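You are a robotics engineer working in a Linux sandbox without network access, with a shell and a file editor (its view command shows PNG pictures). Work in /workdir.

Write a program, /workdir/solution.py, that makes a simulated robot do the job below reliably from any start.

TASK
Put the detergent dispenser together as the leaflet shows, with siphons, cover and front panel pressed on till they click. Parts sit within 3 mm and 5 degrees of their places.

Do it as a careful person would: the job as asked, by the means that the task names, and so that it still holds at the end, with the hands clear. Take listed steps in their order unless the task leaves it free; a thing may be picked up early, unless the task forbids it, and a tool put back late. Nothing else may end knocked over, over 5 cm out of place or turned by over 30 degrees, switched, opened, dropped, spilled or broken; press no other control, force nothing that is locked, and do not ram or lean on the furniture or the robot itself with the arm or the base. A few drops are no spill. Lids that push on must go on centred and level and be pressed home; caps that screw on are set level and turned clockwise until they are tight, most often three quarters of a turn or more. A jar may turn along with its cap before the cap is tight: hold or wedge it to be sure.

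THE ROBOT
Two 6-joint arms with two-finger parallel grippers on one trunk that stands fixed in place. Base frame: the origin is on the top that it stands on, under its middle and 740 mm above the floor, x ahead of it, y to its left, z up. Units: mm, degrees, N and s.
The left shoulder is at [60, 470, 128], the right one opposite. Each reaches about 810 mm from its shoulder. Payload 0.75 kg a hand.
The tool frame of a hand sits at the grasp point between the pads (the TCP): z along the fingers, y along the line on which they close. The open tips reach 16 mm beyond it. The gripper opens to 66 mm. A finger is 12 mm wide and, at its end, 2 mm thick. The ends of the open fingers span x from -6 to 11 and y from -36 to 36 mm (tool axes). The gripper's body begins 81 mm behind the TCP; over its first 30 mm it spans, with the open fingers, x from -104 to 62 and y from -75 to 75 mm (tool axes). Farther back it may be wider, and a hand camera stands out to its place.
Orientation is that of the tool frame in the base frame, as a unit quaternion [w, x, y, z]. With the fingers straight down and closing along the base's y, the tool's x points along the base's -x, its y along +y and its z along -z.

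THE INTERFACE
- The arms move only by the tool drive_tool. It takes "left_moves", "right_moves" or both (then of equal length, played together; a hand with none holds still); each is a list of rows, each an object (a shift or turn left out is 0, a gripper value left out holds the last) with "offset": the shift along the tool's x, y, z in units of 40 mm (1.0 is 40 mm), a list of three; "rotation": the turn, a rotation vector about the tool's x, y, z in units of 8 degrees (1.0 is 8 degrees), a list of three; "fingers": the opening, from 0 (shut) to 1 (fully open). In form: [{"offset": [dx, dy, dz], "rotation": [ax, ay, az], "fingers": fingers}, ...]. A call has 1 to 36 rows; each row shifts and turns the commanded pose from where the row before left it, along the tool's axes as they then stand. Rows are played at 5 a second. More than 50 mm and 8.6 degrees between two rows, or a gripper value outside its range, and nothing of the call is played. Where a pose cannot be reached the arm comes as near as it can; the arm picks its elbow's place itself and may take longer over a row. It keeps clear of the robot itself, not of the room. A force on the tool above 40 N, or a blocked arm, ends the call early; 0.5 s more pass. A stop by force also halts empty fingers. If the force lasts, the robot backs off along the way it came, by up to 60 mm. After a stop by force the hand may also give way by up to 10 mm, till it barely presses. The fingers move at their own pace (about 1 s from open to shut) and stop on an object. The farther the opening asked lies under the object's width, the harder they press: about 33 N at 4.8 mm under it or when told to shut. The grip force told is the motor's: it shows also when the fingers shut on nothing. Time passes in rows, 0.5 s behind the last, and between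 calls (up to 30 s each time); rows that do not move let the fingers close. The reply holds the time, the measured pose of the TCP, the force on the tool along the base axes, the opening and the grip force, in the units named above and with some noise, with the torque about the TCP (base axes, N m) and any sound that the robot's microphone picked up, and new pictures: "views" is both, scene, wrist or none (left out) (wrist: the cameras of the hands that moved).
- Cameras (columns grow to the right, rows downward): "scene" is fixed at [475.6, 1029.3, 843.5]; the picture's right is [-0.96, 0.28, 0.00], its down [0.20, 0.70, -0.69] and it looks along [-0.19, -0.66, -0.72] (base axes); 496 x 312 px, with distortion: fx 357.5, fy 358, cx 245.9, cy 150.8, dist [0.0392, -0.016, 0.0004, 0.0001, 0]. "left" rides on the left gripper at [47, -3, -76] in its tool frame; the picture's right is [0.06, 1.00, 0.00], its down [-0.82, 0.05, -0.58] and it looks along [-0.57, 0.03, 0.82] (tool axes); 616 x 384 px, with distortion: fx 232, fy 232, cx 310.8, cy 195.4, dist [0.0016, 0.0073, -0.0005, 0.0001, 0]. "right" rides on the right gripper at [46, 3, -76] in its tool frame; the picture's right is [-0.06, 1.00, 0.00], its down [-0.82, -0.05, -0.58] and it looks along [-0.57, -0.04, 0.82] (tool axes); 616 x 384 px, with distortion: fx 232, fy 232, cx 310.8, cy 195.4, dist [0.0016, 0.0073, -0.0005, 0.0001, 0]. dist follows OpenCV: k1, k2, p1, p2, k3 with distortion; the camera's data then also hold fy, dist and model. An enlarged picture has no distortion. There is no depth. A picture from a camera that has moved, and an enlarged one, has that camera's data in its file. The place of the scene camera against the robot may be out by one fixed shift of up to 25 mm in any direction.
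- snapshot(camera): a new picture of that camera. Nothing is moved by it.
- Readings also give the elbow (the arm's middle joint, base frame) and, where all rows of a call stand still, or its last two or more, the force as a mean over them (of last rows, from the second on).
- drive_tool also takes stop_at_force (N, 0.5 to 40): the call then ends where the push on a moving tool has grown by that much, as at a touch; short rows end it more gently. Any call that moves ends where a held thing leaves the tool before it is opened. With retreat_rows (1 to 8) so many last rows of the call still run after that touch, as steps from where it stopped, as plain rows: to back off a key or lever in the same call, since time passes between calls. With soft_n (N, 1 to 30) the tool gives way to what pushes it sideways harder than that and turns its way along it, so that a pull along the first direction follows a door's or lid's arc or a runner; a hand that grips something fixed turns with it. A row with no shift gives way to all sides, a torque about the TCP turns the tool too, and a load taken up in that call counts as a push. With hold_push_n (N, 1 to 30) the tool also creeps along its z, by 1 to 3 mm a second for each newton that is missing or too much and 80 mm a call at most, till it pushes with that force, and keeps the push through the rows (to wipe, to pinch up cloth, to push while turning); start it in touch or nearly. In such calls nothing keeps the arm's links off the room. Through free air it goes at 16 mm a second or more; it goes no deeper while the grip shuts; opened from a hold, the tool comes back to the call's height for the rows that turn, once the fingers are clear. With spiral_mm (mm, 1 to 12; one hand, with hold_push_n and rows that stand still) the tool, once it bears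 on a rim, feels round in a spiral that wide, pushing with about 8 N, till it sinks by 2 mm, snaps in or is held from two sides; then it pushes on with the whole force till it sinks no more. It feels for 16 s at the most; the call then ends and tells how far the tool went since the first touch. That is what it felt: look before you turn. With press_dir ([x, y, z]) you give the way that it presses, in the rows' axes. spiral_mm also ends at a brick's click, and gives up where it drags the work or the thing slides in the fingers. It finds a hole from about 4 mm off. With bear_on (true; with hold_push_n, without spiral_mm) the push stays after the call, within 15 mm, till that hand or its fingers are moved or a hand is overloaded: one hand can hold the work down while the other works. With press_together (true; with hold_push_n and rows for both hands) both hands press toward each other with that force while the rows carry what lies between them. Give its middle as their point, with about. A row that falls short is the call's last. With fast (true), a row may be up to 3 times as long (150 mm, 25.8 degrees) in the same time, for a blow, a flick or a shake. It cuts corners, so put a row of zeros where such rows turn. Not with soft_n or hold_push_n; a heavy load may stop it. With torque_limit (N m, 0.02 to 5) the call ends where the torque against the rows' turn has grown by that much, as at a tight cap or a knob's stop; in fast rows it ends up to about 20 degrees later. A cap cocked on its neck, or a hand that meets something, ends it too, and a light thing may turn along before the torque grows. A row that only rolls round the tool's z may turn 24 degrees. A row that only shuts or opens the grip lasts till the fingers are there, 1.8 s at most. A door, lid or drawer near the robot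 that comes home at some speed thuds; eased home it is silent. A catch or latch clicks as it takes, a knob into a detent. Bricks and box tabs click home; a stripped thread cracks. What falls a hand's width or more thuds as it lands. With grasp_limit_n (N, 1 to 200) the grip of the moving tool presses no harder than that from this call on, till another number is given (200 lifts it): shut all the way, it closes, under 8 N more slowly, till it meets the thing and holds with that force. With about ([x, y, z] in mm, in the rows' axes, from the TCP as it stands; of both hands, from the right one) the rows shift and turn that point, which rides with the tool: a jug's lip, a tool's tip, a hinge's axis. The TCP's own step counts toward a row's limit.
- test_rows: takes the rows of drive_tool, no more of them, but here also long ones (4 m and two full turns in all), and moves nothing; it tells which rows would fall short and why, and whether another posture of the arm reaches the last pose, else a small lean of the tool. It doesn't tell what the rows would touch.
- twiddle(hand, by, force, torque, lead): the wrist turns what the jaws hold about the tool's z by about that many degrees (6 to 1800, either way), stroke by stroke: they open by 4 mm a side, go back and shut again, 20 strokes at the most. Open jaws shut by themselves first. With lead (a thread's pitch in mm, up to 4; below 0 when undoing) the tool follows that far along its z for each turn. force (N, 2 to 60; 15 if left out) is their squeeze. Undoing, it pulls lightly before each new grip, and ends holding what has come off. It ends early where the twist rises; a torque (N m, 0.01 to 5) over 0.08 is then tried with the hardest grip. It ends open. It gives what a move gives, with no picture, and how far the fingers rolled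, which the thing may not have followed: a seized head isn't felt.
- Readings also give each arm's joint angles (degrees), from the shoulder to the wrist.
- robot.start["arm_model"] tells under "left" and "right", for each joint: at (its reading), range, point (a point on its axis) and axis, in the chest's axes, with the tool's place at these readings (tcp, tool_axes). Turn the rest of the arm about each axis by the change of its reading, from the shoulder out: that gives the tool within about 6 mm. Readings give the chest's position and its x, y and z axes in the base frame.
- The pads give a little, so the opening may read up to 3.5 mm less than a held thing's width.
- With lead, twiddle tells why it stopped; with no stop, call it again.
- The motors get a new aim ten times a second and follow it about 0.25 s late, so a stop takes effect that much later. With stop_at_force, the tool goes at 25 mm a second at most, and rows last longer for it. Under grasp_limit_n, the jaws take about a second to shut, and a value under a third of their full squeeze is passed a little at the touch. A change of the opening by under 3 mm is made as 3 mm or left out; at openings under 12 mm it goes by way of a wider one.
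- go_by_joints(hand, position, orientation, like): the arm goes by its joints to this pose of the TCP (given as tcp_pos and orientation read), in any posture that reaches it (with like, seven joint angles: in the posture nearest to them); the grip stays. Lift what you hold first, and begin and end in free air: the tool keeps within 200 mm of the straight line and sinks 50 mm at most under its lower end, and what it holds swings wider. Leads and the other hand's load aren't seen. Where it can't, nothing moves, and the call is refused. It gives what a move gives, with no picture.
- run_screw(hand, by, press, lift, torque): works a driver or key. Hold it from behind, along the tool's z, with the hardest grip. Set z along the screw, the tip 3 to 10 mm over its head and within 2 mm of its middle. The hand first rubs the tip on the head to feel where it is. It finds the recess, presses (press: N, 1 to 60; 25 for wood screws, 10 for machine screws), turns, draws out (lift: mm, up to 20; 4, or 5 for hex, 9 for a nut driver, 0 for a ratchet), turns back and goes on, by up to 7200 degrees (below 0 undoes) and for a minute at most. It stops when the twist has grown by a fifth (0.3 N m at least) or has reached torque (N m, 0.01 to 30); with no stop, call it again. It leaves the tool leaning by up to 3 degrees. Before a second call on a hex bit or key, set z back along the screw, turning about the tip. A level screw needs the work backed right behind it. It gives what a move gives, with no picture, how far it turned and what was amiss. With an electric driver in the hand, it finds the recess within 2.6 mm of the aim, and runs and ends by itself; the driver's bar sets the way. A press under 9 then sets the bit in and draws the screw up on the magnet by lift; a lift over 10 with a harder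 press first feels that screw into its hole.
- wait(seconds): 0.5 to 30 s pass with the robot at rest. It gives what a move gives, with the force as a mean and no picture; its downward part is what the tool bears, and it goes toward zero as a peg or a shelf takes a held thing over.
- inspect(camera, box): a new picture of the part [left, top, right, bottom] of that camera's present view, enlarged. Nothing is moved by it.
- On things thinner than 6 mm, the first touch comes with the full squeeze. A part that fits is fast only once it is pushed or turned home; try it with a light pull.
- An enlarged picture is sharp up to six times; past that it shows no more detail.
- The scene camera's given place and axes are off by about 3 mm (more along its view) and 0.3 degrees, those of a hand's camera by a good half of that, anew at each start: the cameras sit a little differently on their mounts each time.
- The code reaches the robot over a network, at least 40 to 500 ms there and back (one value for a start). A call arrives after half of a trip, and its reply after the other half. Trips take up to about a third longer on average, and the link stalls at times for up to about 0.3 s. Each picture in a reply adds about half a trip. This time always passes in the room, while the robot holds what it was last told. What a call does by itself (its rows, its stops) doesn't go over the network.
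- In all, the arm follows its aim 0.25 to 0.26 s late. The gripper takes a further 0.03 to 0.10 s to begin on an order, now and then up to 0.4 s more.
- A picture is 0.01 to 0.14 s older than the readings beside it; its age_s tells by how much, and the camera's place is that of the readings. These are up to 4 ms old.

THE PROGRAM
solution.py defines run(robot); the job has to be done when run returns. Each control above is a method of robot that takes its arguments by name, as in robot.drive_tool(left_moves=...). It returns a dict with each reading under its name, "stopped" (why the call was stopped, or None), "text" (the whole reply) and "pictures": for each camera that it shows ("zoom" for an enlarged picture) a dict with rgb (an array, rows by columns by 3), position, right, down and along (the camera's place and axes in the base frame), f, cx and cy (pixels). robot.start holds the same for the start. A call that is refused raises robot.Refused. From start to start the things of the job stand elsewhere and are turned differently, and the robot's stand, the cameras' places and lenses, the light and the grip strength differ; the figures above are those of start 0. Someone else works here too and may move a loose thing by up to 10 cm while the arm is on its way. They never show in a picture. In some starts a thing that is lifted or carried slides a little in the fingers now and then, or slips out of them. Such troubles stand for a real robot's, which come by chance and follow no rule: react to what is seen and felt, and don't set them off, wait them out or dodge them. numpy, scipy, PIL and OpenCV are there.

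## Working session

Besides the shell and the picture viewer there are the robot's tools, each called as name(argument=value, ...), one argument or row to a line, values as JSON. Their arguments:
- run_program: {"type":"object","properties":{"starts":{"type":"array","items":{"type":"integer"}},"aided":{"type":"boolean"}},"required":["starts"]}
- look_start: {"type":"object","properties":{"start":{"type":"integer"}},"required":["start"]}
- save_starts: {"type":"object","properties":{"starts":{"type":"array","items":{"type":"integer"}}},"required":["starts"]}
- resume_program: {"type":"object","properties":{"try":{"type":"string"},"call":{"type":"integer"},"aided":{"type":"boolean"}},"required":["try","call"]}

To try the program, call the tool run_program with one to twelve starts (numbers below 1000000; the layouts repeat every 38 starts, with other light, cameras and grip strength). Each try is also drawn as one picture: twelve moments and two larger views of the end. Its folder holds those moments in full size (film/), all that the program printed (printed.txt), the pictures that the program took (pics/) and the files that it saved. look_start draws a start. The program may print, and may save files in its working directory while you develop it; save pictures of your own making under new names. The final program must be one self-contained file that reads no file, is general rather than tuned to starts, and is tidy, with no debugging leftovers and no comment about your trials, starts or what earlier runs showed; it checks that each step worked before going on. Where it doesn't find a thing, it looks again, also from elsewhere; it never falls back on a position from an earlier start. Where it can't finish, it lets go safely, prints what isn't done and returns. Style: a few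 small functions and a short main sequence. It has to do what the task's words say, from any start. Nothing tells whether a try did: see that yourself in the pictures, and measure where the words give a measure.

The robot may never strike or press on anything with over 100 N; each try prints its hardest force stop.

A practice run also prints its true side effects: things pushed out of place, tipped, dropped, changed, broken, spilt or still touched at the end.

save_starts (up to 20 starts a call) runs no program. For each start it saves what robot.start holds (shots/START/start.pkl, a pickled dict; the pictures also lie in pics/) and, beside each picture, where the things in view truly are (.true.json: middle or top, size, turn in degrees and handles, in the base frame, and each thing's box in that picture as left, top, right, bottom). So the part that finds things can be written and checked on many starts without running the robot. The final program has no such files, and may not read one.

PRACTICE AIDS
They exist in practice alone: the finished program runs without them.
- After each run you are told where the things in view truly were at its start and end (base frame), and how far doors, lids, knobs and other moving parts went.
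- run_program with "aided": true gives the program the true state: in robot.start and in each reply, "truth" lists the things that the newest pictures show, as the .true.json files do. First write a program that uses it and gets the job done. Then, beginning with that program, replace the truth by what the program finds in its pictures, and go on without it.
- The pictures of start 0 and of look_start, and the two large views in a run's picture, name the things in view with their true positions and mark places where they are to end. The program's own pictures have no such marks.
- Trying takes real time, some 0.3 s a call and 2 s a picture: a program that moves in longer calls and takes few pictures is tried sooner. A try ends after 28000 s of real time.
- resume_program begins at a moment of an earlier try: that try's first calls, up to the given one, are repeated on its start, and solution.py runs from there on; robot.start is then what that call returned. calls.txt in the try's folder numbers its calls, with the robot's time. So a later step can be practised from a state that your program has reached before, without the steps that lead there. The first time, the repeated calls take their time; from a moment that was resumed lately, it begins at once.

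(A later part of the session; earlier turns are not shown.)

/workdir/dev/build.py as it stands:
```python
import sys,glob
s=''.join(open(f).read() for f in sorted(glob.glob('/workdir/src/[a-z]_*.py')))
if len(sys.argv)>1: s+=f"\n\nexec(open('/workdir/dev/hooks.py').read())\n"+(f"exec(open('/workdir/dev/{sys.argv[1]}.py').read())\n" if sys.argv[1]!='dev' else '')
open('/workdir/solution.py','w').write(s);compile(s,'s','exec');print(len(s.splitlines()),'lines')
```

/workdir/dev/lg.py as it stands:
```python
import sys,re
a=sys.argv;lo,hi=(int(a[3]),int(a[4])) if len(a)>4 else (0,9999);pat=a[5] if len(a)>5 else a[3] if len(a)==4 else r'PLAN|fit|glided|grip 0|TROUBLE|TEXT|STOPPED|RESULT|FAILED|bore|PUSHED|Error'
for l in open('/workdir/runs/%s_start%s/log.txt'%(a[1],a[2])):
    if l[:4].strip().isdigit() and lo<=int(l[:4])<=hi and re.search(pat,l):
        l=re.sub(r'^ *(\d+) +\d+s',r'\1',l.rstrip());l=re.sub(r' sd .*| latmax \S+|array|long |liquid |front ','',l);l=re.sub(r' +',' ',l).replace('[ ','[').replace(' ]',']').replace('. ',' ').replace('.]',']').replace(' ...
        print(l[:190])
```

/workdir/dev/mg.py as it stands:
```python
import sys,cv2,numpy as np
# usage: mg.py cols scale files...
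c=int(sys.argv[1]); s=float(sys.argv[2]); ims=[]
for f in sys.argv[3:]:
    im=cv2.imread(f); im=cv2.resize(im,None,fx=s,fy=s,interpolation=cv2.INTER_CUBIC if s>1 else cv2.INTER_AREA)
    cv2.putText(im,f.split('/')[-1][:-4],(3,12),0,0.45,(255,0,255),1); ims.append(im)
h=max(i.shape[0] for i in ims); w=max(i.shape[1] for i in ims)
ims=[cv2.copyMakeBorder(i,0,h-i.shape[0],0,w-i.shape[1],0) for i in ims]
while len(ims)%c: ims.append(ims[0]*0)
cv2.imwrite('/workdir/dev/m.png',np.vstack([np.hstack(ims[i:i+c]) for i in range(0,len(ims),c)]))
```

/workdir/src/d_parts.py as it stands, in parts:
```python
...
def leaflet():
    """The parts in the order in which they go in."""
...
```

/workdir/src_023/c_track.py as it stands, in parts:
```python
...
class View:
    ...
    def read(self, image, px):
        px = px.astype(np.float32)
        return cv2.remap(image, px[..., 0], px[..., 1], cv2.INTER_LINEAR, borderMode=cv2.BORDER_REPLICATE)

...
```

```bash
cd /workdir; (python3 dev/mock.py 0 1 2 4 8 13 | grep -v "put together") ; cat dev/rtest.py | head -40
```

```text
    ld21* lb0* bi1* si0* bs60* ss9 ss41* cc0* fp26 fp0* 266 calls 7s
    ld16* lb0* bi0* si0* bs13 bs41* ss7 ss13 ss41* cc0* fp7 fp13 fp0* 343 calls 10s
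    ld3 ld17* lb0* bi1* si0* bs20* ss81* cc0* fp27 fp0* 267 calls 6s
    ld21* lb0* bi1* si1* bs101* ss8 ss41* cc0* fp0* 238 calls 6s
    ld3 ld17* lb0* bi1* si0* bs1* ss3 ss8 ss41* cc0* fp26 fp0* 313 calls 9s
    ld17* lb0* bi1* si0* bs20* ss81* cc1* fp1* 223 calls 4s
# replays the first search of recorded runs against the layout's truth
import os
os.environ['OMP_NUM_THREADS']=os.environ['OPENBLAS_NUM_THREADS']='1'
exec(open('/workdir/dev/load.py').read());cv2.setNumThreads(1)
_m=open('/workdir/dev/mock.py').read();exec(_m[_m.index('def layout'):_m.index('class Mock')])
from multiprocessing import Pool
def one(run):
    n=int(run.split('start')[1])%38;true=layout(n)[1]
    V=[v for v in views_of(run) if v.survey];V=[v for v in V if v.call<45];P=leaflet();t=time.time();out=[]
    for k in range(0,len(V),2):
        if any(p.pose is None for p in P): recognise(P,V[:k+2],V[k:k+2])
    for p in P:
        if p.pose is None: out.append('MISSING '+p.name);continue
        T=true[p.name];d=norm(apply(T,p.middle)-apply(p.pose,p.middle));a=abs(np.degrees(np.arccos(np.clip(abs(T[2,2]) if p.shape.tube else T[2,2],-1,1))-np.arccos(np.clip(abs(p.pose[2,2]) if p.shape.tube else p.pose[2,2],-1,1))))
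        if d>3.5 or a>6: out.append('%s d%.0f a%.0f'%(p.name,d,a))
    return '%s %d views %.0fs %s'%(run,len(V),time.time()-t,'; '.join(out))
if __name__=='__main__':
    runs=[os.path.basename(r) for a in sys.argv[1:] for r in sorted(glob.glob('/workdir/runs/%s*'%a)) if os.path.exists(r+'/rec.pkl')]
    for r in Pool(2).imap(one,runs): print(r,flush=True)
```

```bash
cd /workdir; timeout 560 python3 dev/rtest.py 022 023 2>&1 | cut -c1-220 | tail -60
```

```text
022_start33 6 views 17s 
022_start39 6 views 16s 
022_start40 6 views 17s 
022_start43 4 views 16s 
022_start45 4 views 16s bleach siphon d3 a7
023_start47 10 views 21s MISSING front panel
023_start49 4 views 15s softener siphon d19 a89
023_start50 6 views 17s 
023_start52 4 views 16s 
023_start58 4 views 16s 
023_start63 4 views 16s 
023_start65 11 views 16s 
023_start77 4 views 16s 
```

```bash
cd /workdir; ls runs | sed -n '/^01[5-9]/,$p' | tr '\n' ' '; echo; timeout 560 python3 dev/rtest.py 018 021 2>&1 | cut -c1-220 | tail -60; python3 dev/build.py dev
```

```text
015_start28 016_start104 016_start142 016_start180 016_start66 017_start1 017_start10 017_start13 017_start2 017_start24 017_start27 017_start31 017_start34 018_start10 018_start20 018_start24 018_start25 018_start27 018_start31 018_start34 018_start39 019_start20 019_start31 019_start34 019_start39 020_start20 020_start31 020_start34 020_start39 021_start33 021_start34 021_start39 021_start8 022_start33 022_start39 022_start40 022_start43 022_start45 022_start48 022_start51 022_start62 023_start47 023_start49 023_start50 023_start52 023_start58 023_start63 023_start65 023_start77 
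018_start10 6 views 17s MISSING softener insert
018_start20 4 views 16s 
018_start24 4 views 16s MISSING bleach siphon
018_start25 4 views 15s 
018_start27 4 views 16s 
018_start31 6 views 14s MISSING softener insert
018_start34 6 views 17s bleach insert d3 a7
018_start39 4 views 16s bleach siphon d3 a8
021_start33 6 views 16s 
021_start34 4 views 16s bleach insert d4 a6
021_start39 4 views 16s bleach siphon d3 a7
021_start8 4 views 16s 
1211 lines
```

```bash
cd /workdir; cat dev/load.py | head -20; for s in 10 31 24; do python3 dev/lg.py 018 $s 0 60 "recognise|FOUND" | cut -c1-170; done
```

```text
import sys,pickle,glob,json,time
exec(''.join(open(f).read() for f in sorted(glob.glob('/workdir/src/[a-y]_*.py'))))
np.set_printoptions(precision=2,suppress=True,linewidth=170)
def cam_of(pic): 
    R=np.c_[pic['right'],pic['down'],pic['along']];u,_,v=np.linalg.svd(R);return pose(pic['position'],u@v)
def overlay(view,placed,k=1,col=(0,255,0)):
    im=cv2.resize(view.rgb[...,::-1],None,fx=k,fy=k,interpolation=cv2.INTER_CUBIC).copy()
    fr=cv2.resize(view.free,None,fx=k,fy=k,interpolation=cv2.INTER_NEAREST)
    im[(fr==0)]=(im[fr==0]*0.7+np.array([60,0,30])).astype(np.uint8)
    for i,(s,T) in enumerate(placed):
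        p,t,*b=view.visible_edges(s,T,placed[:i]+placed[i+1:],5000)
        for u in (view.project(p)+0.5)*k-0.5:
            x,y=int(round(u[0])),int(round(u[1]))
            cv2.circle(im,(x,y),1 if k>2 else 0,[(0,0,255),(255,0,255),(0,200,0),(255,120,0)][i%4],-1)
    return im
def montage(ims,c,f='/workdir/dev/m.png'):
    h=max(i.shape[0] for i in ims); w=max(i.shape[1] for i in ims)
    ims=[cv2.copyMakeBorder(i,0,h-i.shape[0],0,w-i.shape[1],0) for i in ims]
    while len(ims)%c: ims.append(ims[0]*0)
    cv2.imwrite(f,np.vstack([np.hstack(ims[i:i+c]) for i in range(0,len(ims),c)]))
25 FOUND divider [-205.2 46.4 20.1] [83.9 4.6 84.8] mid [-181.4 44.1 22.2] truth (([-181 , 44.3, 21]), -51.0, 84, [3.0, 38.0])
25 FOUND baffle [-144.1 -4.7 12.1] [90.2 -0.5 -12] mid [-149.7 -4.9 38.5] truth (([-152.7, -5.2, 38]), -45.0, 6, [11.0, 65.0])
25 FOUND bleach insert [194.5 -39.6 13.1] [-23.6 0.3 0.7] mid [194.5 -39.9 33.1] truth (([194.5, -39.8, 31]), -159.0, 0, [11.0, 51.0])
25 FOUND softener insert -- truth (([180.3, 70.5, 31]), -135.0, 0, [11.0, 51.0])
25 FOUND bleach siphon [210.3 -115.1 14.4] [-115.3 -0.1 0.2] mid [210.3 -115.1 31.9] truth (([210 , -114.8, 29]), -135.0, 0, [11.0, 46.0])
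25 FOUND softener siphon [150.4 -115.4 13.7] [101.1 1 0.2] mid [150.4 -115.1 31.2] truth (([150.6, -114.8, 29]), -135.0, 0, [11.0, 46.0])
25 FOUND cover [295.5 -5.4 13.8] [-180 0 -0.1] mid [295.5 -5.4 26.3] truth (([295.6, -5.2, 24]), -135.0, 0, [11.0, 36.0])
25 FOUND panel [-349.2 -47.8 28.7] [174.5 -0.2 88.7] mid [-345.7 -11.9 28.1] truth (([-344.4, -11.6, 25]), 39.0, 90, [11.0, 40.0])
23 FOUND divider [-225.5 -5.3 13.1] [-90.2 0.2 -0.5] mid [-225.3 -5.4 37.1] truth (([-224.9, -5.2, 35]), -45.0, 0, [11.0, 59.0])
23 FOUND baffle [-154.7 -3.4 14.7] [-89.7 2.8 1.4] mid [-155.3 -4.7 41.7] truth (([-154.9, -4.5, 38]), -45.0, 0, [11.0, 65.0])
23 FOUND bleach insert [159.8 -24.9 13.7] [109.8 1 -0.5] mid [159.5 -24.6 33.7] truth (([159.1, -24.3, 31]), 155.0, 0, [11.0, 51.0])
23 FOUND softener insert -- truth (([161.2, 89.6, 31]), 104.0, 0, [11.0, 51.0])
23 FOUND bleach siphon [195.4 -105.2 22.3] [100.8 0 89.3] mid [212.6 -101.9 22.5] truth (([212.1, -101.4, 19]), -17.0, 90, [11.0, 27.0])
23 FOUND softener siphon [190 -116.9 20.8] [-83.6 -0.4 82.1] mid [172.8 -118.8 23.2] truth (([173.2, -119 , 19]), -54.0, 90, [11.0, 27.0])
23 FOUND cover [295.4 -5.6 13.4] [0 -0.1 0.3] mid [295.4 -5.6 25.9] truth (([295.6, -5.2, 24]), -135.0, 0, [11.0, 36.0])
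23 FOUND panel [-390.2 20 23.1] [64.5 -2.9 83.2] mid [-357.8 4.4 26] truth (([-357.1, 4 , 24]), -71.0, 83, [0.0, 49.0])
18 FOUND divider [-140.5 -44.1 19.6] [93.3 -3.6 88.7] mid [-116.6 -42.8 20.1] truth (([-116., -42., 19]), 138.0, 90, [5.0, 32.0])
18 FOUND baffle [-143 -10.5 17.7] [-91 -12.1 14.3] mid [-149.6 -4.9 43.3] truth (([-154.9, -4.5, 38]), -45.0, 0, [11.0, 65.0])
18 FOUND bleach insert [206.1 -31.9 12] [76.4 -1.3 4] mid [207.4 -32.7 31.9] truth (([208.6, -32.8, 31]), -59.0, 0, [11.0, 51.0])
18 FOUND softener insert [148.8 72.1 10.7] [-62 1.2 0.1] mid [149 71.7 30.7] truth (([149.2, 70.5, 31]), 163.0, 0, [11.0, 51.0])
18 FOUND bleach siphon [224.5 -139.9 20.9] [-108.1 0 90.2] mid [207.8 -134.5 20.8] truth (([207.9, -133.9, 19]), 115.0, 89, [8.0, 30.0])
18 FOUND softener siphon [161.6 -95.3 23] [5.3 0.1 93.1] mid [163.2 -112.7 22] truth (([163.3, -112 , 19]), 49.0, 89, [8.0, 30.0])
18 FOUND cover [295.7 -5.8 13.1] [-180 0.3 -0.4] mid [295.6 -5.8 25.6] truth (([295.6, -5.2, 24]), -135.0, 0, [11.0, 36.0])
18 FOUND panel [-294.9 -10.4 27.7] [-80.8 0.1 89.1] mid [-330.5 -16.1 26.9] truth (([-329.5, -16.5, 25]), 144.0, 90, [11.0, 40.0])
```

run_program(
  starts=[217,203,214,200,205,211,220,226],
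  aided=false,
)

```text
start 217: the program ran to its end; ended at 1671 s after 864 calls; force stops 0; side effects: none; picture: runs/024_start217/film.png
truly, at the start (base frame, mm): long divider middle [405.0, 324.0, 29.0], turned 135.0 degrees; liquid baffle middle [467.0, 332.0, 38.0], turned -45.0 degrees; softener insert middle [342.0, 56.0, 31.0], turned 136.0 degrees; bleach insert middle [192.0, 115.0, 31.0], turned -167.0 degrees; softener siphon middle [173.0, 194.0, 29.0], turned -135.0 degrees; bleach siphon middle [131.0, 152.0, 29.0], turned -135.0 degrees; insert cover middle [148.0, 14.0, 24.0], turned -135.0 degrees; front panel middle [598.0, 475.0, 25.0], turned -40.0 degrees; detergent dispenser middle [356.0, 224.0, 37.0], turned -135.0 degrees; grey work board middle [343.0, 237.0, 12.0], turned -135.0 degrees
truly, at the end (base frame, mm): long divider middle [356.0, 212.0, 39.0], turned -45.0 degrees; liquid baffle middle [389.0, 245.0, 42.0], turned 45.0 degrees; softener insert middle [298.0, 217.0, 35.0], turned -134.0 degrees; bleach insert middle [362.0, 154.0, 35.0], turned -135.0 degrees; bleach siphon middle [362.0, 154.0, 37.0], turned -122.0 degrees; insert cover middle [329.0, 186.0, 71.0], turned -135.0 degrees; front panel middle [280.0, 300.0, 48.0], turned -135.0 degrees; detergent dispenser middle [357.0, 223.0, 37.0], turned -135.0 degrees; grey work board middle [343.0, 237.0, 12.0], turned -135.0 degrees; dispenser leaflet middle [592.0, 79.0, 133.0], turned -134.0 degrees
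long divider: the long divider does not go in; looking again
cover: the cover isn't where it was expected; looking again
The dispenser is put together.

start 203: the program ran to its end; ended at 872 s after 474 calls; force stops 0; side effects: none; picture: runs/024_start203/film.png
truly, at the start (base frame, mm): long divider middle [435.0, 393.0, 28.0], turned 135.0 degrees; liquid baffle middle [430.0, 366.0, 38.0], turned -45.0 degrees; softener insert middle [238.0, 64.0, 31.0], turned 174.0 degrees; bleach insert middle [184.0, 141.0, 31.0], turned -135.0 degrees; softener siphon middle [138.0, 230.0, 29.0], turned -135.0 degrees; bleach siphon middle [95.0, 187.0, 29.0], turned -135.0 degrees; insert cover middle [113.0, 49.0, 24.0], turned -135.0 degrees; front panel middle [533.0, 469.0, 47.0], turned 135.0 degrees; detergent dispenser middle [321.0, 259.0, 37.0], turned -135.0 degrees; grey work board middle [308.0, 272.0, 12.0], turned -135.0 degrees; dispenser leaflet middle [526.0, 106.0, 133.0], turned -137.0 degrees
truly, at the end (base frame, mm): long divider middle [321.0, 248.0, 39.0], turned -45.0 degrees; liquid baffle middle [354.0, 281.0, 42.0], turned 45.0 degrees; softener insert middle [264.0, 253.0, 35.0], turned -135.0 degrees; bleach insert middle [328.0, 190.0, 35.0], turned 45.0 degrees; softener siphon middle [264.0, 253.0, 37.0], turned 160.0 degrees; bleach siphon middle [328.0, 190.0, 37.0], turned -75.0 degrees; insert cover middle [294.0, 222.0, 71.0], turned -135.0 degrees; front panel middle [245.0, 336.0, 48.0], turned -135.0 degrees; detergent dispenser middle [322.0, 259.0, 37.0], turned -135.0 degrees; grey work board middle [308.0, 272.0, 12.0], turned -135.0 degrees; dispenser leaflet middle [526.0, 106.0,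 133.0], turned -137.0 degrees
softener siphon: the softener siphon isn't where it was expected; looking again
The dispenser is put together.

start 214: the program ran to its end; ended at 1083 s after 579 calls; force stops 0; side effects: none; picture: runs/024_start214/film.png
truly, at the start (base frame, mm): long divider middle [413.0, 331.0, 19.0], turned 138.0 degrees; liquid baffle middle [467.0, 332.0, 38.0], turned -45.0 degrees; softener insert middle [305.0, 64.0, 31.0], turned 163.0 degrees; bleach insert middle [190.0, 95.0, 31.0], turned -59.0 degrees; softener siphon middle [166.0, 183.0, 19.0], turned 49.0 degrees; bleach siphon middle [119.0, 167.0, 19.0], turned 115.0 degrees; insert cover middle [148.0, 14.0, 24.0], turned -135.0 degrees; front panel middle [582.0, 464.0, 25.0], turned 144.0 degrees; detergent dispenser middle [356.0, 224.0, 37.0], turned -135.0 degrees; grey work board middle [343.0, 237.0, 12.0], turned -135.0 degrees
truly, at the end (base frame, mm): long divider middle [356.0, 213.0, 39.0], turned -45.0 degrees; liquid baffle middle [389.0, 246.0, 42.0], turned 45.0 degrees; softener insert middle [298.0, 217.0, 35.0], turned -135.0 degrees; bleach insert middle [362.0, 154.0, 35.0], turned -135.0 degrees; bleach siphon middle [362.0, 154.0, 37.0], turned -167.0 degrees; insert cover middle [329.0, 186.0, 71.0], turned 45.0 degrees; front panel middle [280.0, 300.0, 48.0], turned -135.0 degrees; detergent dispenser middle [357.0, 223.0, 37.0], turned -135.0 degrees; grey work board middle [343.0, 237.0, 12.0], turned -135.0 degrees; dispenser leaflet middle [557.0, 58.0, 133.0], turned -139.0 degrees
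front panel: the part slipped out of the fingers; looking again
The dispenser is put together.

start 200: the program ran to its end; ended at 1043 s after 548 calls; force stops 0; side effects: none; picture: runs/024_start200/film.png
truly, at the start (base frame, mm): long divider middle [520.0, 316.0, 21.0], turned -51.0 degrees; liquid baffle middle [465.0, 331.0, 38.0], turned -45.0 degrees; softener insert middle [283.0, 42.0, 31.0], turned -135.0 degrees; bleach insert middle [195.0, 110.0, 31.0], turned -159.0 degrees; softener siphon middle [173.0, 194.0, 29.0], turned -135.0 degrees; bleach siphon middle [131.0, 152.0, 29.0], turned -135.0 degrees; insert cover middle [148.0, 14.0, 24.0], turned -135.0 degrees; front panel middle [596.0, 471.0, 25.0], turned 39.0 degrees; detergent dispenser middle [356.0, 224.0, 37.0], turned -135.0 degrees; grey work board middle [343.0, 237.0, 12.0], turned -135.0 degrees
truly, at the end (base frame, mm): long divider middle [356.0, 213.0, 39.0], turned 135.0 degrees; liquid baffle middle [389.0, 245.0, 42.0], turned -135.0 degrees; softener insert middle [297.0, 217.0, 35.0], turned 45.0 degrees; bleach insert middle [362.0, 153.0, 35.0], turned 45.0 degrees; softener siphon middle [297.0, 217.0, 37.0], turned -61.0 degrees; bleach siphon middle [362.0, 153.0, 37.0], turned 160.0 degrees; insert cover middle [329.0, 186.0, 71.0], turned 45.0 degrees; front panel middle [280.0, 300.0, 48.0], turned -135.0 degrees; detergent dispenser middle [357.0, 223.0, 37.0], turned -135.0 degrees; grey work board middle [343.0, 237.0, 12.0], turned -135.0 degrees; dispenser leaflet middle [537.0, 43.0, 133.0], turned -135.0 degrees
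front panel: the part slipped out of the fingers; looking again
The dispenser is put together.

start 205: the program did not end by itself; ended at 672 s after 362 calls; force stops 0; side effects: soap softener siphon is still touched; picture: runs/024_start205/film.png
truly, at the start (base frame, mm): long divider middle [481.0, 417.0, 35.0], turned -45.0 degrees; liquid baffle middle [431.0, 368.0, 38.0], turned -45.0 degrees; softener insert middle [281.0, 75.0, 31.0], turned -26.0 degrees; bleach insert middle [184.0, 141.0, 31.0], turned -135.0 degrees; softener siphon middle [161.0, 229.0, 19.0], turned -109.0 degrees; bleach siphon middle [95.0, 187.0, 29.0], turned -135.0 degrees; insert cover middle [113.0, 49.0, 24.0], turned -135.0 degrees; front panel middle [575.0, 521.0, 24.0], turned 62.0 degrees; detergent dispenser middle [321.0, 259.0, 37.0], turned -135.0 degrees; grey work board middle [308.0, 272.0, 12.0], turned -135.0 degrees; dispenser leaflet middle [502.0, 78.0, 133.0], turned -135.0 degrees
truly, at the end (base frame, mm): long divider middle [321.0, 249.0, 39.0], turned -45.0 degrees; liquid baffle middle [354.0, 281.0, 42.0], turned 45.0 degrees; softener insert middle [262.0, 255.0, 35.0], turned -135.0 degrees; bleach insert middle [327.0, 190.0, 35.0], turned 45.0 degrees; softener siphon middle [260.0, 253.0, 100.0], turned 112.0 degrees; bleach siphon middle [327.0, 190.0, 37.0], turned 145.0 degrees; insert cover middle [113.0, 49.0, 24.0], turned -135.0 degrees; front panel middle [576.0, 521.0, 24.0], turned 62.0 degrees; detergent dispenser middle [322.0, 259.0, 37.0], turned -135.0 degrees; grey work board middle [308.0, 272.0, 12.0], turned -135.0 degrees; dispenser leaflet middle [502.0, 78.0, 133.0], turned -135.0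 degrees
softener insert: the softener insert isn't where it was expected; looking again

start 211: the simulator could not run this start; take another

start 220: the program ran to its end; ended at 1090 s after 552 calls; force stops 0; side effects: none; picture: runs/024_start220/film.png
truly, at the start (base frame, mm): long divider middle [516.0, 382.0, 35.0], turned -45.0 degrees; liquid baffle middle [467.0, 332.0, 38.0], turned -45.0 degrees; softener insert middle [276.0, 32.0, 31.0], turned 15.0 degrees; bleach insert middle [221.0, 122.0, 31.0], turned 145.0 degrees; softener siphon middle [173.0, 194.0, 29.0], turned -135.0 degrees; bleach siphon middle [108.0, 152.0, 19.0], turned -135.0 degrees; insert cover middle [148.0, 14.0, 24.0], turned -135.0 degrees; front panel middle [592.0, 477.0, 25.0], turned 81.0 degrees; detergent dispenser middle [356.0, 224.0, 37.0], turned -135.0 degrees; grey work board middle [343.0, 237.0, 12.0], turned -135.0 degrees
truly, at the end (base frame, mm): long divider middle [355.0, 212.0, 39.0], turned -45.0 degrees; liquid baffle middle [388.0, 245.0, 42.0], turned 45.0 degrees; softener insert middle [297.0, 215.0, 35.0], turned 45.0 degrees; bleach insert middle [361.0, 154.0, 35.0], turned 45.0 degrees; bleach siphon middle [361.0, 154.0, 37.0], turned -67.0 degrees; insert cover middle [329.0, 185.0, 71.0], turned 45.0 degrees; front panel middle [279.0, 299.0, 48.0], turned -135.0 degrees; detergent dispenser middle [356.0, 222.0, 37.0], turned -135.0 degrees; grey work board middle [343.0, 237.0, 12.0], turned -135.0 degrees; dispenser leaflet middle [519.0, 7.0, 133.0], turned -136.0 degrees
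The dispenser is put together.

start 226: the program ran to its end; ended at 896 s after 491 calls; force stops 0; side effects: none; picture: runs/024_start226/film.png
truly, at the start (base frame, mm): long divider middle [516.0, 382.0, 35.0], turned -45.0 degrees; liquid baffle middle [467.0, 332.0, 38.0], turned -45.0 degrees; softener insert middle [283.0, 42.0, 31.0], turned -135.0 degrees; bleach insert middle [235.0, 100.0, 31.0], turned 63.0 degrees; softener siphon middle [173.0, 194.0, 29.0], turned -135.0 degrees; bleach siphon middle [131.0, 152.0, 29.0], turned -135.0 degrees; insert cover middle [148.0, 14.0, 24.0], turned -135.0 degrees; front panel middle [621.0, 481.0, 22.0], turned 142.0 degrees; detergent dispenser middle [356.0, 224.0, 37.0], turned -135.0 degrees; grey work board middle [343.0, 237.0, 12.0], turned -135.0 degrees
truly, at the end (base frame, mm): long divider middle [356.0, 213.0, 39.0], turned -45.0 degrees; liquid baffle middle [389.0, 245.0, 42.0], turned -135.0 degrees; softener insert middle [298.0, 217.0, 35.0], turned 45.0 degrees; bleach insert middle [361.0, 153.0, 35.0], turned -135.0 degrees; bleach siphon middle [361.0, 153.0, 37.0], turned 169.0 degrees; insert cover middle [329.0, 186.0, 71.0], turned 45.0 degrees; front panel middle [280.0, 300.0, 48.0], turned -135.0 degrees; detergent dispenser middle [357.0, 223.0, 37.0], turned -135.0 degrees; grey work board middle [343.0, 237.0, 12.0], turned -135.0 degrees; dispenser leaflet middle [483.0, -18.0, 133.0], turned -134.0 degrees
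The dispenser is put together.
```

```bash
cd /workdir; ls runs/024_start205 | grep -v "^v0" ; tail -25 runs/024_start205/log.txt | cut -c1-230; tail -5 runs/024_start205/calls.txt | cut -c1-300; cat runs/024_start205/printed.txt; ls -la runs/024_start211 2>/dev/null | head; for s in 217 203 214 200 220 226; do tail -1 runs/024_start$s/log.txt; done; free -m; df -h /workdir /tmp
```

```text
calls.txt
film
film.png
log.txt
pics
printed.txt
solution.py
 317 622s locate l  m0.73 n652 [ 0.1 -0.2 -0.3 -0.  -0.   0. ]
 318 623s  fit softener siphon m0.69 n79 [121.5 -86.2  19.3] [58.3 -0.  88.5] step [ 0.   0.4 -0.1  0.3  0.4 -0. ] err  sd 1.00 2.61
 318 623s   bore 0 0.412
 321 633s locate l  m0.50 n504 [ 1.6  0.1 -0.5 -0.1  0.2  0. ]
 322 633s locate l  m0.51 n505 [-0.1  0.1 -0.2 -0.   0.1 -0. ]
 323 634s  fit softener siphon m0.72 n92 [122.4 -87.5  19.2] [58.5 -0.  88.5] step [ 0.9 -1.3 -0.1 -0.  -0.   0.2] err  sd 0.74 2.58
 323 634s   bore 35 0.082
 323 635s PLAN softener siphon grip 12 [ 149.5 -104.1   29.6] [148.5 -43.5 180. ] to [142.4 -86.3  11.4] [-105.    0.    0.] False q [-99.   8. 135.  47.  66.  37.] [ -94.   13.  124.   39.   76. -145.]
 325 641s locate l  m0.63 n482 [ 0.4  1.9  1.  -0.2 -0.6 -0.2]
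 326 641s  fit softener siphon m0.73 n92 [122.3 -86.4  19.5] [58.6 -0.  88.1] step [-0.2  1.1  0.3 -0.2 -0.3  0.1] err  sd 0.59 2.67
 328 644s   settled [ 0.31 -0.96  0.01  0.02 -0.05 -0.21]
 335 649s   glided left 0.3 off [ 0.3  0.3  0.3  0.  -0.3  0. ] w27.9 latmax 1.3 21.6:3 18.4:2 14.7:4 10.9:4 7.5:4 3.7:4 0.3:4
 336 651s   grip 0 -> 14.1
 339 666s locate l  m0.53 n481 [-2.7  0.8 -0.7 -0.6  0.9  0.1]
 340 667s  fit softener siphon m0.68 n53 [141.  -85.4  41.2] [-104.7   -1.    -1.5] step [ 0.7  0.4 -0.8  0.3  0.8 -0. ] err  sd 0.26 1.76
 341 669s   settled [-0.57 -0.23 -1.74  0.05 -0.07 -0.1 ]
 346 676s   glided left 7.5 off [-0.8 -0.5  7.5  0.3  0.7 -0.1] w14.1 latmax 1.1 14.9:3 9.9:4 7.6:8 7.5:19 7.5:3
 350 683s locate l  m0.53 n470 [-0.3 -0.7  1.6  0.5 -0.2  0.2]
 351 683s  fit softener siphon m0.67 n92 [140.6 -87.3  11.6] [-105.1   -0.4    2.2] step [-0.6 -0.7  0.7 -1.2 -2.6  0. ] err  sd 0.51 4.00
 351 683s PLAN softener siphon grip 180 [139.3 -86.7  49.6] [-15.1  -2.2 179.6] to [ 46.1 -45.7  19.4] [180.   0.   0.] True q [-65.  -4. 132.  -1.  54. -94.] [-47.  -1. 126.   2.  56.  -2.]
 354 692s locate l  m0.61 n637 [ 0.4 -0.8 -1.9  0.2  0.3  0. ]
 355 693s  fit softener siphon m0.66 n92 [141.1 -87.6  11.5] [-105.1    0.     0.7] step [ 0.5 -0.3 -0.1  0.7  1.3  0. ] err  sd 0.68 4.00
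 357 695s   settled [ 0.67  0.38 -0.74 -0.52 -0.56  0.2 ]
 360 697s   glided left 0.3 off [-0.4 -0.2  0.3  0.   0.2 -0.1] w27.9 latmax 1.1 13.4:4 5.2:4 0.3:4
 361 699s   grip 0 -> 14.5
358 660.2 s drive_tool
359 661.6 s drive_tool
360 662.8 s drive_tool
361 664.2 s drive_tool
362 672.1 s drive_tool
softener insert: the softener insert isn't where it was expected; looking again
total 3584
drwxr-xr-x  4 agent agent  4096 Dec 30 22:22 .
drwxr-xr-x 87 agent agent  4096 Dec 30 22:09 ..
drwxr-xr-x  2 agent agent 24576 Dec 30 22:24 .link
-rw-r--r--  1 agent agent 18086 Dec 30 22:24 log.txt
drwxr-xr-x  2 agent agent 12288 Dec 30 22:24 pics
-rw-r--r--  1 agent agent     0 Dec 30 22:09 printed.txt
-rw-r--r--  1 agent agent 68462 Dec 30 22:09 solution.py
-rw-r--r--  1 agent agent 64420 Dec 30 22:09 v0002_locate_0.jpg
-rw-r--r--  1 agent agent 46234 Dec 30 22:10 v0023_search_0.jpg
 864 2780s end
 474 1924s end
 579 2113s end
 548 2110s end
 552 2131s end
 491 1990s end
               total        used        free      shared  buff/cache   available
Mem:            3984         356        3440          13         421        3627
Swap:              0           0           0
Filesystem      Size  Used Avail Use% Mounted on
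/dev/vda        252G  6.0G   76G   8% /
/dev/vda        252G  6.0G   76G   8% /
```

```bash
cd /workdir; python3 dev/lg.py 024 217 0 330 "PLAN|TROUBLE|PUSHED|FOUND|RESULT|glided|TEXT|grip 0" | cut -c1-215 | head -90
```

```text
22 FOUND divider [-125.3 -43.3 15.7] [90 0.2 54.7] mid [-105.7 -43.2 29.6] truth None
22 FOUND baffle [-155.7 -4.9 11.7] [89.9 0.2 0.1] mid [-155.6 -4.9 38.7] truth None
22 FOUND bleach insert [193.6 -46 12.4] [148.2 1.2 0.6] mid [193.3 -45.6 32.4] truth None
22 FOUND softener insert [129.6 103 12.2] [91 -1.6 -1] mid [129.2 102.4 32.1] truth None
22 FOUND bleach siphon [210.4 -115.7 11.5] [115.6 0.2 -0.1] mid [210.4 -115.7 29] truth None
22 FOUND softener siphon [150.3 -115.7 11.5] [42.7 0.2 -0.9] mid [150.1 -115.5 29] truth None
22 FOUND cover [295.5 -5.3 12.3] [-179.9 -0.2 -0.1] mid [295.6 -5.3 24.8] truth None
22 FOUND panel [-386.6 -16.3 27] [95.5 0.1 90.6] mid [-350.8 -12.9 25.3] truth None
25 PLAN divider grip 12 [-106.1 -43.2 51] [179.9 -9.7 -179.8] to [8 0 15.4] [-90 0 0] True q [-27 11 111 11 57 101] [-63 24 104 44 77 -129]
38 glided left 0.3 off [-0.3 0.6 0.3 0.2 0.2 -0.3] w23.7 22.6:3 17.5:2 15.3:3 9.8:3 7.7:3 3.1:4 0.3:3
39 grip 0 -> 8.7
53 glided left -0.8 off [0 -0.4 -0.8 -0.3 0.1 0.1] w8.7 7.1:3 2.6:3 -0.8:2
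69 glided left 17.9 off [0 0.7 17.9 0.3 0.2 0] w8.7 26.2:3 22.3:2 18.9:3 17.9:7 17.9:10 18.0:12 17.9:0
79 glided left -0.6 off [0.2 0.6 -0.6 0 0 -0] w8.7 5.9:3 1.4:3 -0.6:1
95 glided left 18.0 off [-0.1 0.1 18 0.3 0.2 0] w8.7 30.1:3 26.2:3 21.3:4 17.9:5 17.9:9 18.0:13 18.0:1
110 glided left 1.1 off [0 0.3 1.1 0.4 0 0.3] w8.7 7.1:3 5.2:3 1.6:2 1.1:1
127 glided left 17.6 off [-0.2 0.6 17.6 0.5 0.1 0.1] w8.7 23.4:3 20.5:3 17.8:5 17.7:9 17.7:11 17.7:12 17.6:1
137 glided left 0.7 off [0 -0.3 0.7 -0.1 -0.2 -0.1] w8.7 6.0:3 1.6:3 0.7:3
153 glided left 17.5 off [0.1 0.3 17.5 0.4 0.1 0.1] w8.7 29.2:3 24.9:2 21.5:4 17.5:5 17.5:9 17.5:13 17.5:1
165 glided left 0.8 off [0 -0.2 0.8 0 -0.1 -0.1] w8.7 6.2:3 1.7:3 0.8:3
184 glided left 16.4 off [0.7 0.6 16.4 0.3 0 -0] w8.7 23.0:4 18.1:4 16.4:8 16.4:10 16.5:11 16.5:14 16.4:2
196 glided left 0.5 off [0.2 0 0.5 -0.1 0 0] w8.7 7.3:3 2.1:3 0.5:3
212 glided left 18.0 off [-0.5 0.3 18 0.3 0.3 0.2] w8.7 27.8:3 25.9:3 21.9:4 18.1:3 18.1:11 18.1:14 18.0:1
227 glided left 0.6 off [0.2 -0.3 0.6 0 0 0.1] w8.7 7.2:3 3.7:3 1.7:2 0.6:3
231 PUSHED: not entered
231 TROUBLE the divider does not go in
242 glided left 6.3 off [1.2 3.6 6.3 1.5 -0.2 -0.2] w8.7 17.8:4 14.7:3 10.4:4 7.6:4 6.1:5 5.9:12 6.3:-0
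282 FOUND divider [182.6 -136.3 17.9] [-169.7 1 72.2] mid [178.4 -113.9 25.2] truth None
282 FOUND baffle [-155.7 -4.7 11.8] [90 0.3 0.6] mid [-155.5 -4.6 38.8] truth None
282 FOUND bleach insert [194.1 -43.9 13] [149 1.1 -1.7] mid [193.5 -44.2 33] truth None
282 FOUND softener insert [130.2 103.1 11.9] [91.2 -0.9 -1.8] mid [129.6 102.8 31.9] truth None
282 FOUND bleach siphon -- truth None
282 FOUND softener siphon -- truth None
282 FOUND cover [295.5 -5 12.9] [180 -0.4 0.5] mid [295.6 -4.9 25.4] truth None
282 FOUND panel [-386.2 -16.4 28.5] [95.5 0.1 91] mid [-350.4 -13 26.5] truth None
282 PLAN divider grip 8 [177.3 -110.3 45.9] [-80 -19.2 -178.9] to [8 0 35.4] [-90 0 0] True q [-65 12 113 -11 73 -26] [-66 25 103 49 83 -133]
296 glided left 0.2 off [-0.7 0 0.1 0 -0.2 0.1] w24.3 21.2:3 17.5:4 13.2:4 9.1:4 5.4:4 1.5:4 0.2:4
297 grip 0 -> 8.7
313 glided left 0.5 off [0 0.2 0.5 0.1 -0.2 -0.2] w8.7 7.8:3 6.0:3 2.4:2 0.5:3
326 glided left -0.1 off [0 -0.3 -0.1 0 -0.1 -0.2] w8.7 21.2:3 19.3:3 14.7:2 11.3:3 5.6:2 2.2:4 -0.1:3
```

```bash
cd /workdir; for s in 214 200; do echo == $s; grep -n "front panel" runs/024_start$s/log.txt | grep PLAN | head -1; n=$(grep "PLAN front panel" runs/024_start$s/log.txt | head -1 | awk '{print $1}'); python3 dev/lg.py 024 $s $n 999 "PLAN|TROUBLE|PUSHED|FOUND|RESULT|glided|TEXT|grip 0|STOP|fit " | cut -c1-200 | head -40; done
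```

```text
== 214
225: 468 1918s PLAN front panel grip 3 [-326.7  -71.    44.3] [-170.8   -1.1  179.9] to [-224.8 -102.8   27. ] [ 0.  0. 90.] False q [  4.  31.  81.   1.  67. 129.] [ -5.   4. 122.  -0.  54.  40.]
468 fit cover m0.60 n1283 [45.8 0.4 58.9] [179.9 0.1 -0.1] step [-0.4 -0.9 -0.4 -0.4 -0.2 -0.1] err 
468 fit cover m0.60 n1283 [45.8 0.4 58.9] [179.9 0.1 -0.1] step [-0.2 0.4 0.6 0.1 -0.1 -0.1] err 
468 RESULT cover True [-0.23 0.39 0.64 0.12 -0.05 -0.08] True None
468 PLAN panel grip 3 [-326.7 -71 44.3] [-170.8 -1.1 179.9] to [-224.8 -102.8 27] [0 0 90] False q [4 31 81 1 67 129] [-5 4 122 0 54 40]
472 fit panel m0.71 n569 [-294.9 -10.3 27.6] [-80.6 0.1 90.3] step [0.4 -0.1 0.9 0.2 -1.3 0.2] err 
472 fit panel m0.57 n610 [-366 -22 27.1] [99.4 -0.1 89.5] step [0.3 -0.3 -0.9 0.2 -1.6 0.2] err 
482 glided left 1.3 off [-0.4 0.5 1.3 0.1 -0.1 0.1] w29.9 19.3:3 15.5:3 12.1:3 7.8:3 4.7:3 1.3:5 1.3:6
483 grip 0 -> 15.1
484 STOPPED stopped in row 7 (left hand): the held thing left the tool; the commanded pose is now the measured one
484 TROUBLE the part slipped out of the fingers
494 FOUND panel [-292.2 -15.6 27.7] [-81 -0.1 89.5] mid [-327.7 -21.2 26.7] truth None
494 PLAN panel grip 8 [-328.7 -77 45.6] [9.1 -36.5 179.9] to [-104.2 -145.5 11.4] [165 0 0] False q [13 51 51 -24 106 -42] [25 4 140 -70 58 137]
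498 fit panel m0.72 n534 [-292.7 -15.7 27.4] [-81.1 -0.1 90] step [-0.5 -0.1 -0.4 0.1 -0.6 -0.1] err 
498 fit panel m0.57 n515 [-363.9 -26.8 27.2] [98.9 0.1 89.8] step [-0.6 0 -1.2 0.1 -0.8 -0.1] err 
508 glided left -0.2 off [-0.5 -1.3 -0.8 0.1 0.1 0.3] w29.5 19.5:9 15.5:9 12.0:8 8.1:8 3.4:8 -0.2:9
509 grip 0 -> 15.1
515 fit panel m0.53 n282 [-107.4 -142 43.9] [164.9 -0.8 -1] step [1.4 0.3 -0.5 0.2 -0.2 -0.8] err 
524 glided left 7.1 off [-0.8 0.4 7.1 0.4 0.3 0.2] w15.1 19.9:2 16.0:2 13.1:3 8.5:2 7.0:7 7.0:9 7.1:-4
529 fit panel m0.61 n533 [-104.4 -144 11.1] [165.1 0.2 -1.3] step [0.8 0.6 0.9 0.8 -0.9 -0.1] err 
529 PLAN panel grip 0 [-103 -137.8 75.3] [-14.9 -0.2 -178.7] to [0 -115.4 11.4] [0 0 0] True q [-16 -6 127 -1 58 -45] [-37 -9 130 0 59 98]
534 fit panel m0.73 n294 [-103.5 -144.8 14.2] [165.4 2.2 -1.3] step [0.8 -0.8 3.1 -0.6 -1.9 0.4] err 
540 glided left 0.3 off [-0.7 0.4 0.3 -0.2 0.1 0] w25.9 14.1:4 7.2:4 0.3:4
541 grip 0 -> 15.5
545 fit panel m0.56 n571 [0.5 -114.4 58.3] [0 -2.5 1.5] step [1.7 0.2 -3 1.2 -2.4 -0.1] err 
549 fit panel m0.47 n577 [-1.4 -116 55.5] [0.1 0.5 0.5] step [0.2 0.3 -0.4 1.3 -0.2 -0.1] err 
567 glided left 6.5 off [-0.3 1.3 6.5 0.5 0.1 0] w15.1 16.0:3 12.8:3 8.6:3 6.4:8 6.2:11 6.0:16 6.5:1
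572 TEXT heard: snap
573 glided left 9.1 off [-0.3 0.8 9.1 0.3 0.1 -0.1] w15.1 10.5:3 10.3:9 10.2:12 10.0:18 8.9:17 9.1:1
578 fit panel m0.55 n525 [0.4 -114 11.7] [0 -0.1 0.4] step [0.8 0.3 -0.9 0.1 -0.2 0.1] err 
578 fit panel m0.55 n525 [0.4 -114 11.6] [0 -0.1 0.3] step [0.4 1.4 0.2 0.3 -0.1 -0] err 
578 RESULT panel True [0.36 1.19 0.24 0.32 -0.08 -0.02] True None
== 200
203: 412 797s PLAN front panel grip 21 [-289.6  -12.4   45. ] [  84.4   -0.8 -179.8] to [-224.8 -102.8   27. ] [ 0.  0. 90.] False q [  -4.   34.   75.   -1.   71. -125.] [  7.  17. 104.  -0.  60.  60.]
412 fit cover m0.66 n1295 [45.5 0.4 58.9] [179.8 0.2 -0] step [-0.2 -0.6 0 -0.6 -0.2 -0.1] err 
412 fit cover m0.66 n1294 [45.5 0.4 58.9] [179.8 0.2 -0] step [-0.5 0.4 0.6 0 -0.2 -0.2] err 
412 RESULT cover True [-0.52 0.42 0.65 0.01 -0.21 -0.16] True None
412 PLAN panel grip 21 [-289.6 -12.4 45] [84.4 -0.8 -179.8] to [-224.8 -102.8 27] [0 0 90] False q [-4 34 75 -1 71 -125] [7 17 104 0 60 60]
416 fit panel m0.70 n561 [-348.5 -47.5 27.4] [174.5 0.1 90.1] step [-0.1 0.1 -0.3 -1 -0.3 0.1] err 
416 fit panel m0.55 n599 [-341.7 24.3 27] [-5.5 -0.1 89.5] step [-0.3 0.2 -1.7 -1.3 -0.2 0.1] err 
427 glided left 4.5 off [1 0.5 4.5 0 -0.3 0.1] w30.0 19.9:2 15.8:4 13.2:3 8.0:4 4.5:4 4.4:10 4.5:1
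429 grip 0 -> 15.1
433 fit panel m0.61 n327 [-222.2 -103.3 56] [-0.2 -0.7 89.9] step [-0.9 -0.2 -0.1 -0.3 -0.2 -0.2] err 
439 glided left 8.0 off [0.5 0.5 8 0.1 -0.2 -0] w15.1 15.3:3 11.0:3 8.2:5 8.0:14 8.0:4
444 fit panel m0.74 n572 [-222.8 -103.1 27.5] [-0.3 0 90.2] step [1.4 -0.8 0.2 0.1 0.2 -0.3] err 
444 PLAN panel grip 13 [-168.1 -151.6 44] [-90.3 45.2 -179.9] to [-104.2 -145.5 11.4] [165 0 0] False q [19 -1 145 -76 42 135] [20 1 138 -62 53 -47]
448 fit panel m0.62 n645 [-222 -101.9 27.6] [0.1 0.3 90.4] step [0.8 1.2 0 0.2 0.3 0.5] err 
448 fit panel m0.50 n689 [-222 -173.9 27] [-180 -0.3 89.6] step [1.3 1.2 -0.3 0.3 0.3 0.4] err 
458 glided left 1.9 off [-1.5 3 5.8 1.1 0.1 0.6] w30.0 19.0:4 14.6:5 11.6:5 7.0:5 4.1:8 2.0:10 1.9:0
460 grip 0 -> 15.1
466 fit panel m0.54 n308 [-107.5 -143.8 40.7] [165.5 -0.7 -2.9] step [1 1.7 0.4 3.1 0.1 0.4] err 
472 glided left 9.0 off [0 1 9 0.9 0.3 0] w15.1 15.9:3 12.5:3 8.9:5 9.0:14 9.0:-1
477 fit panel m0.57 n631 [-104.2 -145.6 11.4] [164.8 -0.2 -0.9] step [0.3 -1.8 -0.7 0 -0.4 -0.2] err 
477 PLAN panel grip 0 [-102.2 -139.1 75.6] [-15.2 0.2 -179.1] to [0 -115.4 11.4] [0 0 0] True q [-16 -5 127 -1 59 -37] [-37 -8 130 0 59 106]
481 fit panel m0.76 n297 [-102.3 -145.2 13.1] [165 1.9 -1] step [1.9 0.5 1.7 -0.5 -2 0.2] err 
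487 glided left -0.4 off [-0.9 0.2 -0.4 -0.1 0 -0] w26.0 14.0:4 6.1:4 -0.4:4
488 grip 0 -> 15.1
489 STOPPED stopped in row 11 (left hand): the held thing left the tool; the commanded pose is now the measured one
489 TROUBLE the part slipped out of the fingers
498 FOUND panel [-103.4 -149.6 12] [165.3 0.4 2] mid [-102.9 -147 47.9] truth None
498 PLAN panel grip 1 [-101.2 -139.8 75.7] [165.3 0.4 -178] to [0 -115.4 11.4] [0 0 0] True q [-17 -4 125 1 62 141] [-36 -8 130 0 59 -73]
502 fit panel m0.73 n294 [-104.2 -145.7 13.9] [165.1 -2 -0.8] step [-0.8 3.9 1.8 3.2 1.6 -0.3] err 
507 glided left -1.6 off [0.9 0.1 -1.6 0 -0.3 0.1] w25.6 15.2:4 7.2:4 -1.6:3
508 grip 0 -> 15.3
512 fit panel m0.55 n578 [-3.4 -116.4 53.2] [-0.3 1.9 -0.2] step [-1.9 -1.7 -9.1 -0.5 1.8 -0] err 
517 fit panel m0.58 n599 [0.9 -114.4 55.1] [-0.2 0.2 0.7] step [-0.1 -0.9 0.2 0.1 0 -0.1] err 
533 glided left 5.4 off [-0.1 1 5.4 0.6 -0.1 -0.1] w15.1 20.7:3 17.0:3 12.8:3 8.8:3 5.6:5 5.2:15 5.4:2
541 TEXT heard: snap
542 glided left 8.0 off [0.2 0.9 8 0.4 0 0.1] w15.1 9.2:12 9.1:17 9.0:20 9.1:22 8.9:25 7.9:25 8.0:-1
547 fit panel m0.67 n531 [-0.1 -114.3 11.3] [-0.1 0 -0.1] step [-0.2 -0.3 -0.2 -0.5 0 -0.2] err 
547 fit panel m0.67 n531 [-0.1 -114.3 11.3] [-0.1 0 -0.1] step [-0.1 1.1 -0.1 -0.1 0 -0.1] err 
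547 RESULT panel True [-0.08 1.16 -0.12 -0.1 0 -0.07] True None
```

```bash
cd /workdir; python3 dev/lg.py 024 217 25 112 "PLAN|fit |glided|settled" | cut -c1-200; ls runs/024_start217/v00[2-9]*
```

```text
25 PLAN divider grip 12 [-106.1 -43.2 51] [179.9 -9.7 -179.8] to [8 0 15.4] [-90 0 0] True q [-27 11 111 11 57 101] [-63 24 104 44 77 -129]
29 fit divider m0.70 n326 [-125 -43.1 16.6] [90 0.1 56.1] step [0.2 0.1 0.9 0.1 1.4 0] err 
29 fit divider m0.67 n329 [-85.2 -43.1 43.4] [-90 -0.1 124.1] step [0.9 0.1 -0.1 0.1 1.3 0] err 
31 settled [0.89 -0.04 0.73 0.23 -0.41 -0.27]
38 glided left 0.3 off [-0.3 0.6 0.3 0.2 0.2 -0.3] w23.7 22.6:3 17.5:2 15.3:3 9.8:3 7.7:3 3.1:4 0.3:3
44 fit divider m0.67 n424 [10.2 1.9 74.5] [-78.6 -0.4 11.8] step [5.6 -1.6 -2.5 2 -12 0.8] err 
45 settled [-0.66 0.75 0.74 0.11 0.39 0.03]
47 fit divider m0.70 n381 [6.8 0.9 72] [-79 0.4 0.3] step [0.6 -2.5 0 0 -0.6 0.8] err 
50 settled [0.11 0.41 0.5 -0.03 0.2 -0.04]
53 glided left -0.8 off [0 -0.4 -0.8 -0.3 0.1 0.1] w8.7 7.1:3 2.6:3 -0.8:2
57 fit divider m0.66 n426 [9.2 0.7 59] [-88.5 -0.2 0.2] step [0.1 -2.8 0 -0.1 -0.2 2.3] err 
69 glided left 17.9 off [0 0.7 17.9 0.3 0.2 0] w8.7 26.2:3 22.3:2 18.9:3 17.9:7 17.9:10 18.0:12 17.9:0
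72 fit divider m0.67 n382 [8.6 -1.2 75.5] [-78.9 -0.1 0.5] step [0.8 -2.6 0.1 -0.2 -0.4 1.2] err 
73 settled [0.19 -0.54 -0.73 -0.19 -0.18 0.01]
75 fit divider m0.65 n382 [8.2 -0.8 69.8] [-78.9 -0.2 -0.2] step [0.4 -2.6 0 -0.3 0.3 1.3] err 
76 settled [0.1 -0.27 -0.7 -0.13 0.32 -0.05]
79 glided left -0.6 off [0.2 0.6 -0.6 0 0 -0] w8.7 5.9:3 1.4:3 -0.6:1
83 fit divider m0.69 n420 [7.2 0.7 59.3] [-89.1 -0.3 -0.5] step [-0.6 -2.8 0 -0.2 0.6 1.8] err 
95 glided left 18.0 off [-0.1 0.1 18 0.3 0.2 0] w8.7 30.1:3 26.2:3 21.3:4 17.9:5 17.9:9 18.0:13 18.0:1
98 fit divider m0.68 n382 [9.1 0 75.5] [-78.9 0.2 0.2] step [0.2 -2.8 -0.1 -0.1 -0.2 1.6] err 
99 settled [-0.61 -0.31 -0.17 -0.21 -0.1 -0.11]
101 fit divider m0.68 n383 [7.4 -0.7 70.3] [-79.2 -0.1 -0.1] step [0.4 -2.7 0 -0.2 0.2 1.6] err 
106 settled [-0.13 0.41 -0.96 -0.06 0.11 -0.06]
110 glided left 1.1 off [0 0.3 1.1 0.4 0 0.3] w8.7 7.1:3 5.2:3 1.6:2 1.1:1
runs/024_start217/v0022_search_0.jpg
runs/024_start217/v0022_search_1.jpg
runs/024_start217/v0022_search_2.jpg
runs/024_start217/v0022_search_3.jpg
runs/024_start217/v0022_search_4.jpg
runs/024_start217/v0022_search_5.jpg
runs/024_start217/v0025_locate_0.jpg
runs/024_start217/v0029_fit_0.jpg
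runs/024_start217/v0029_fit_1.jpg
runs/024_start217/v0044_fit_0.jpg
runs/024_start217/v0044_fit_1.jpg
runs/024_start217/v0047_fit_0.jpg
runs/024_start217/v0047_fit_1.jpg
runs/024_start217/v0057_fit_0.jpg
runs/024_start217/v0057_fit_1.jpg
runs/024_start217/v0072_fit_0.jpg
runs/024_start217/v0072_fit_1.jpg
runs/024_start217/v0075_fit_0.jpg
runs/024_start217/v0075_fit_1.jpg
runs/024_start217/v0083_fit_0.jpg
runs/024_start217/v0083_fit_1.jpg
runs/024_start217/v0098_fit_0.jpg
runs/024_start217/v0098_fit_1.jpg
```

```bash
cd /workdir; python3 dev/mg.py 2 1 runs/024_start217/v0029_fit_0.jpg runs/024_start217/v0044_fit_0.jpg runs/024_start217/v0057_fit_0.jpg runs/024_start217/v0057_fit_1.jpg; python3 - <<'E'
exec(open('/workdir/dev/load.py').read())
import pickle
REC,V=pickle.load(open('/workdir/runs/024_start217/rec.pkl','rb'))
for m in REC:
    if m[0]=='move' and m[1] in (38,68,94,126): print(m[1],m[6].round(2),m[5])
P=leaflet()[0];print(P.grips[12].round(2))
E
```

```text
38 [[  -0.98    0.01   -0.2  -106.07]
 [   0.      1.      0.    -42.51]
 [   0.2     0.     -0.98   47.88]
 [   0.      0.      0.      1.  ]] [0.07 1.7  3.52]
68 [[ 0.53 -0.01 -0.85 25.3 ]
 [-0.   -1.    0.02  2.92]
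 [-0.85 -0.01 -0.53 61.35]
 [ 0.    0.    0.    1.  ]] [ 2.05 -0.06 12.35]
94 [[ 0.53 -0.02 -0.85 24.82]
 [-0.   -1.    0.02  2.4 ]
 [-0.85 -0.01 -0.53 61.28]
 [ 0.    0.    0.    1.  ]] [ -1.72 -13.16  13.06]
126 [[ 0.53 -0.03 -0.84 25.08]
 [-0.   -1.    0.03  2.21]
 [-0.85 -0.01 -0.53 61.06]
 [ 0.    0.    0.    1.  ]] [ 1.54 -0.18 12.23]
[[ 0.    1.    0.    0.  ]
 [ 0.71  0.   -0.71 17.76]
 [-0.71  0.   -0.71 36.07]
 [ 0.    0.    0.    1.  ]]
```

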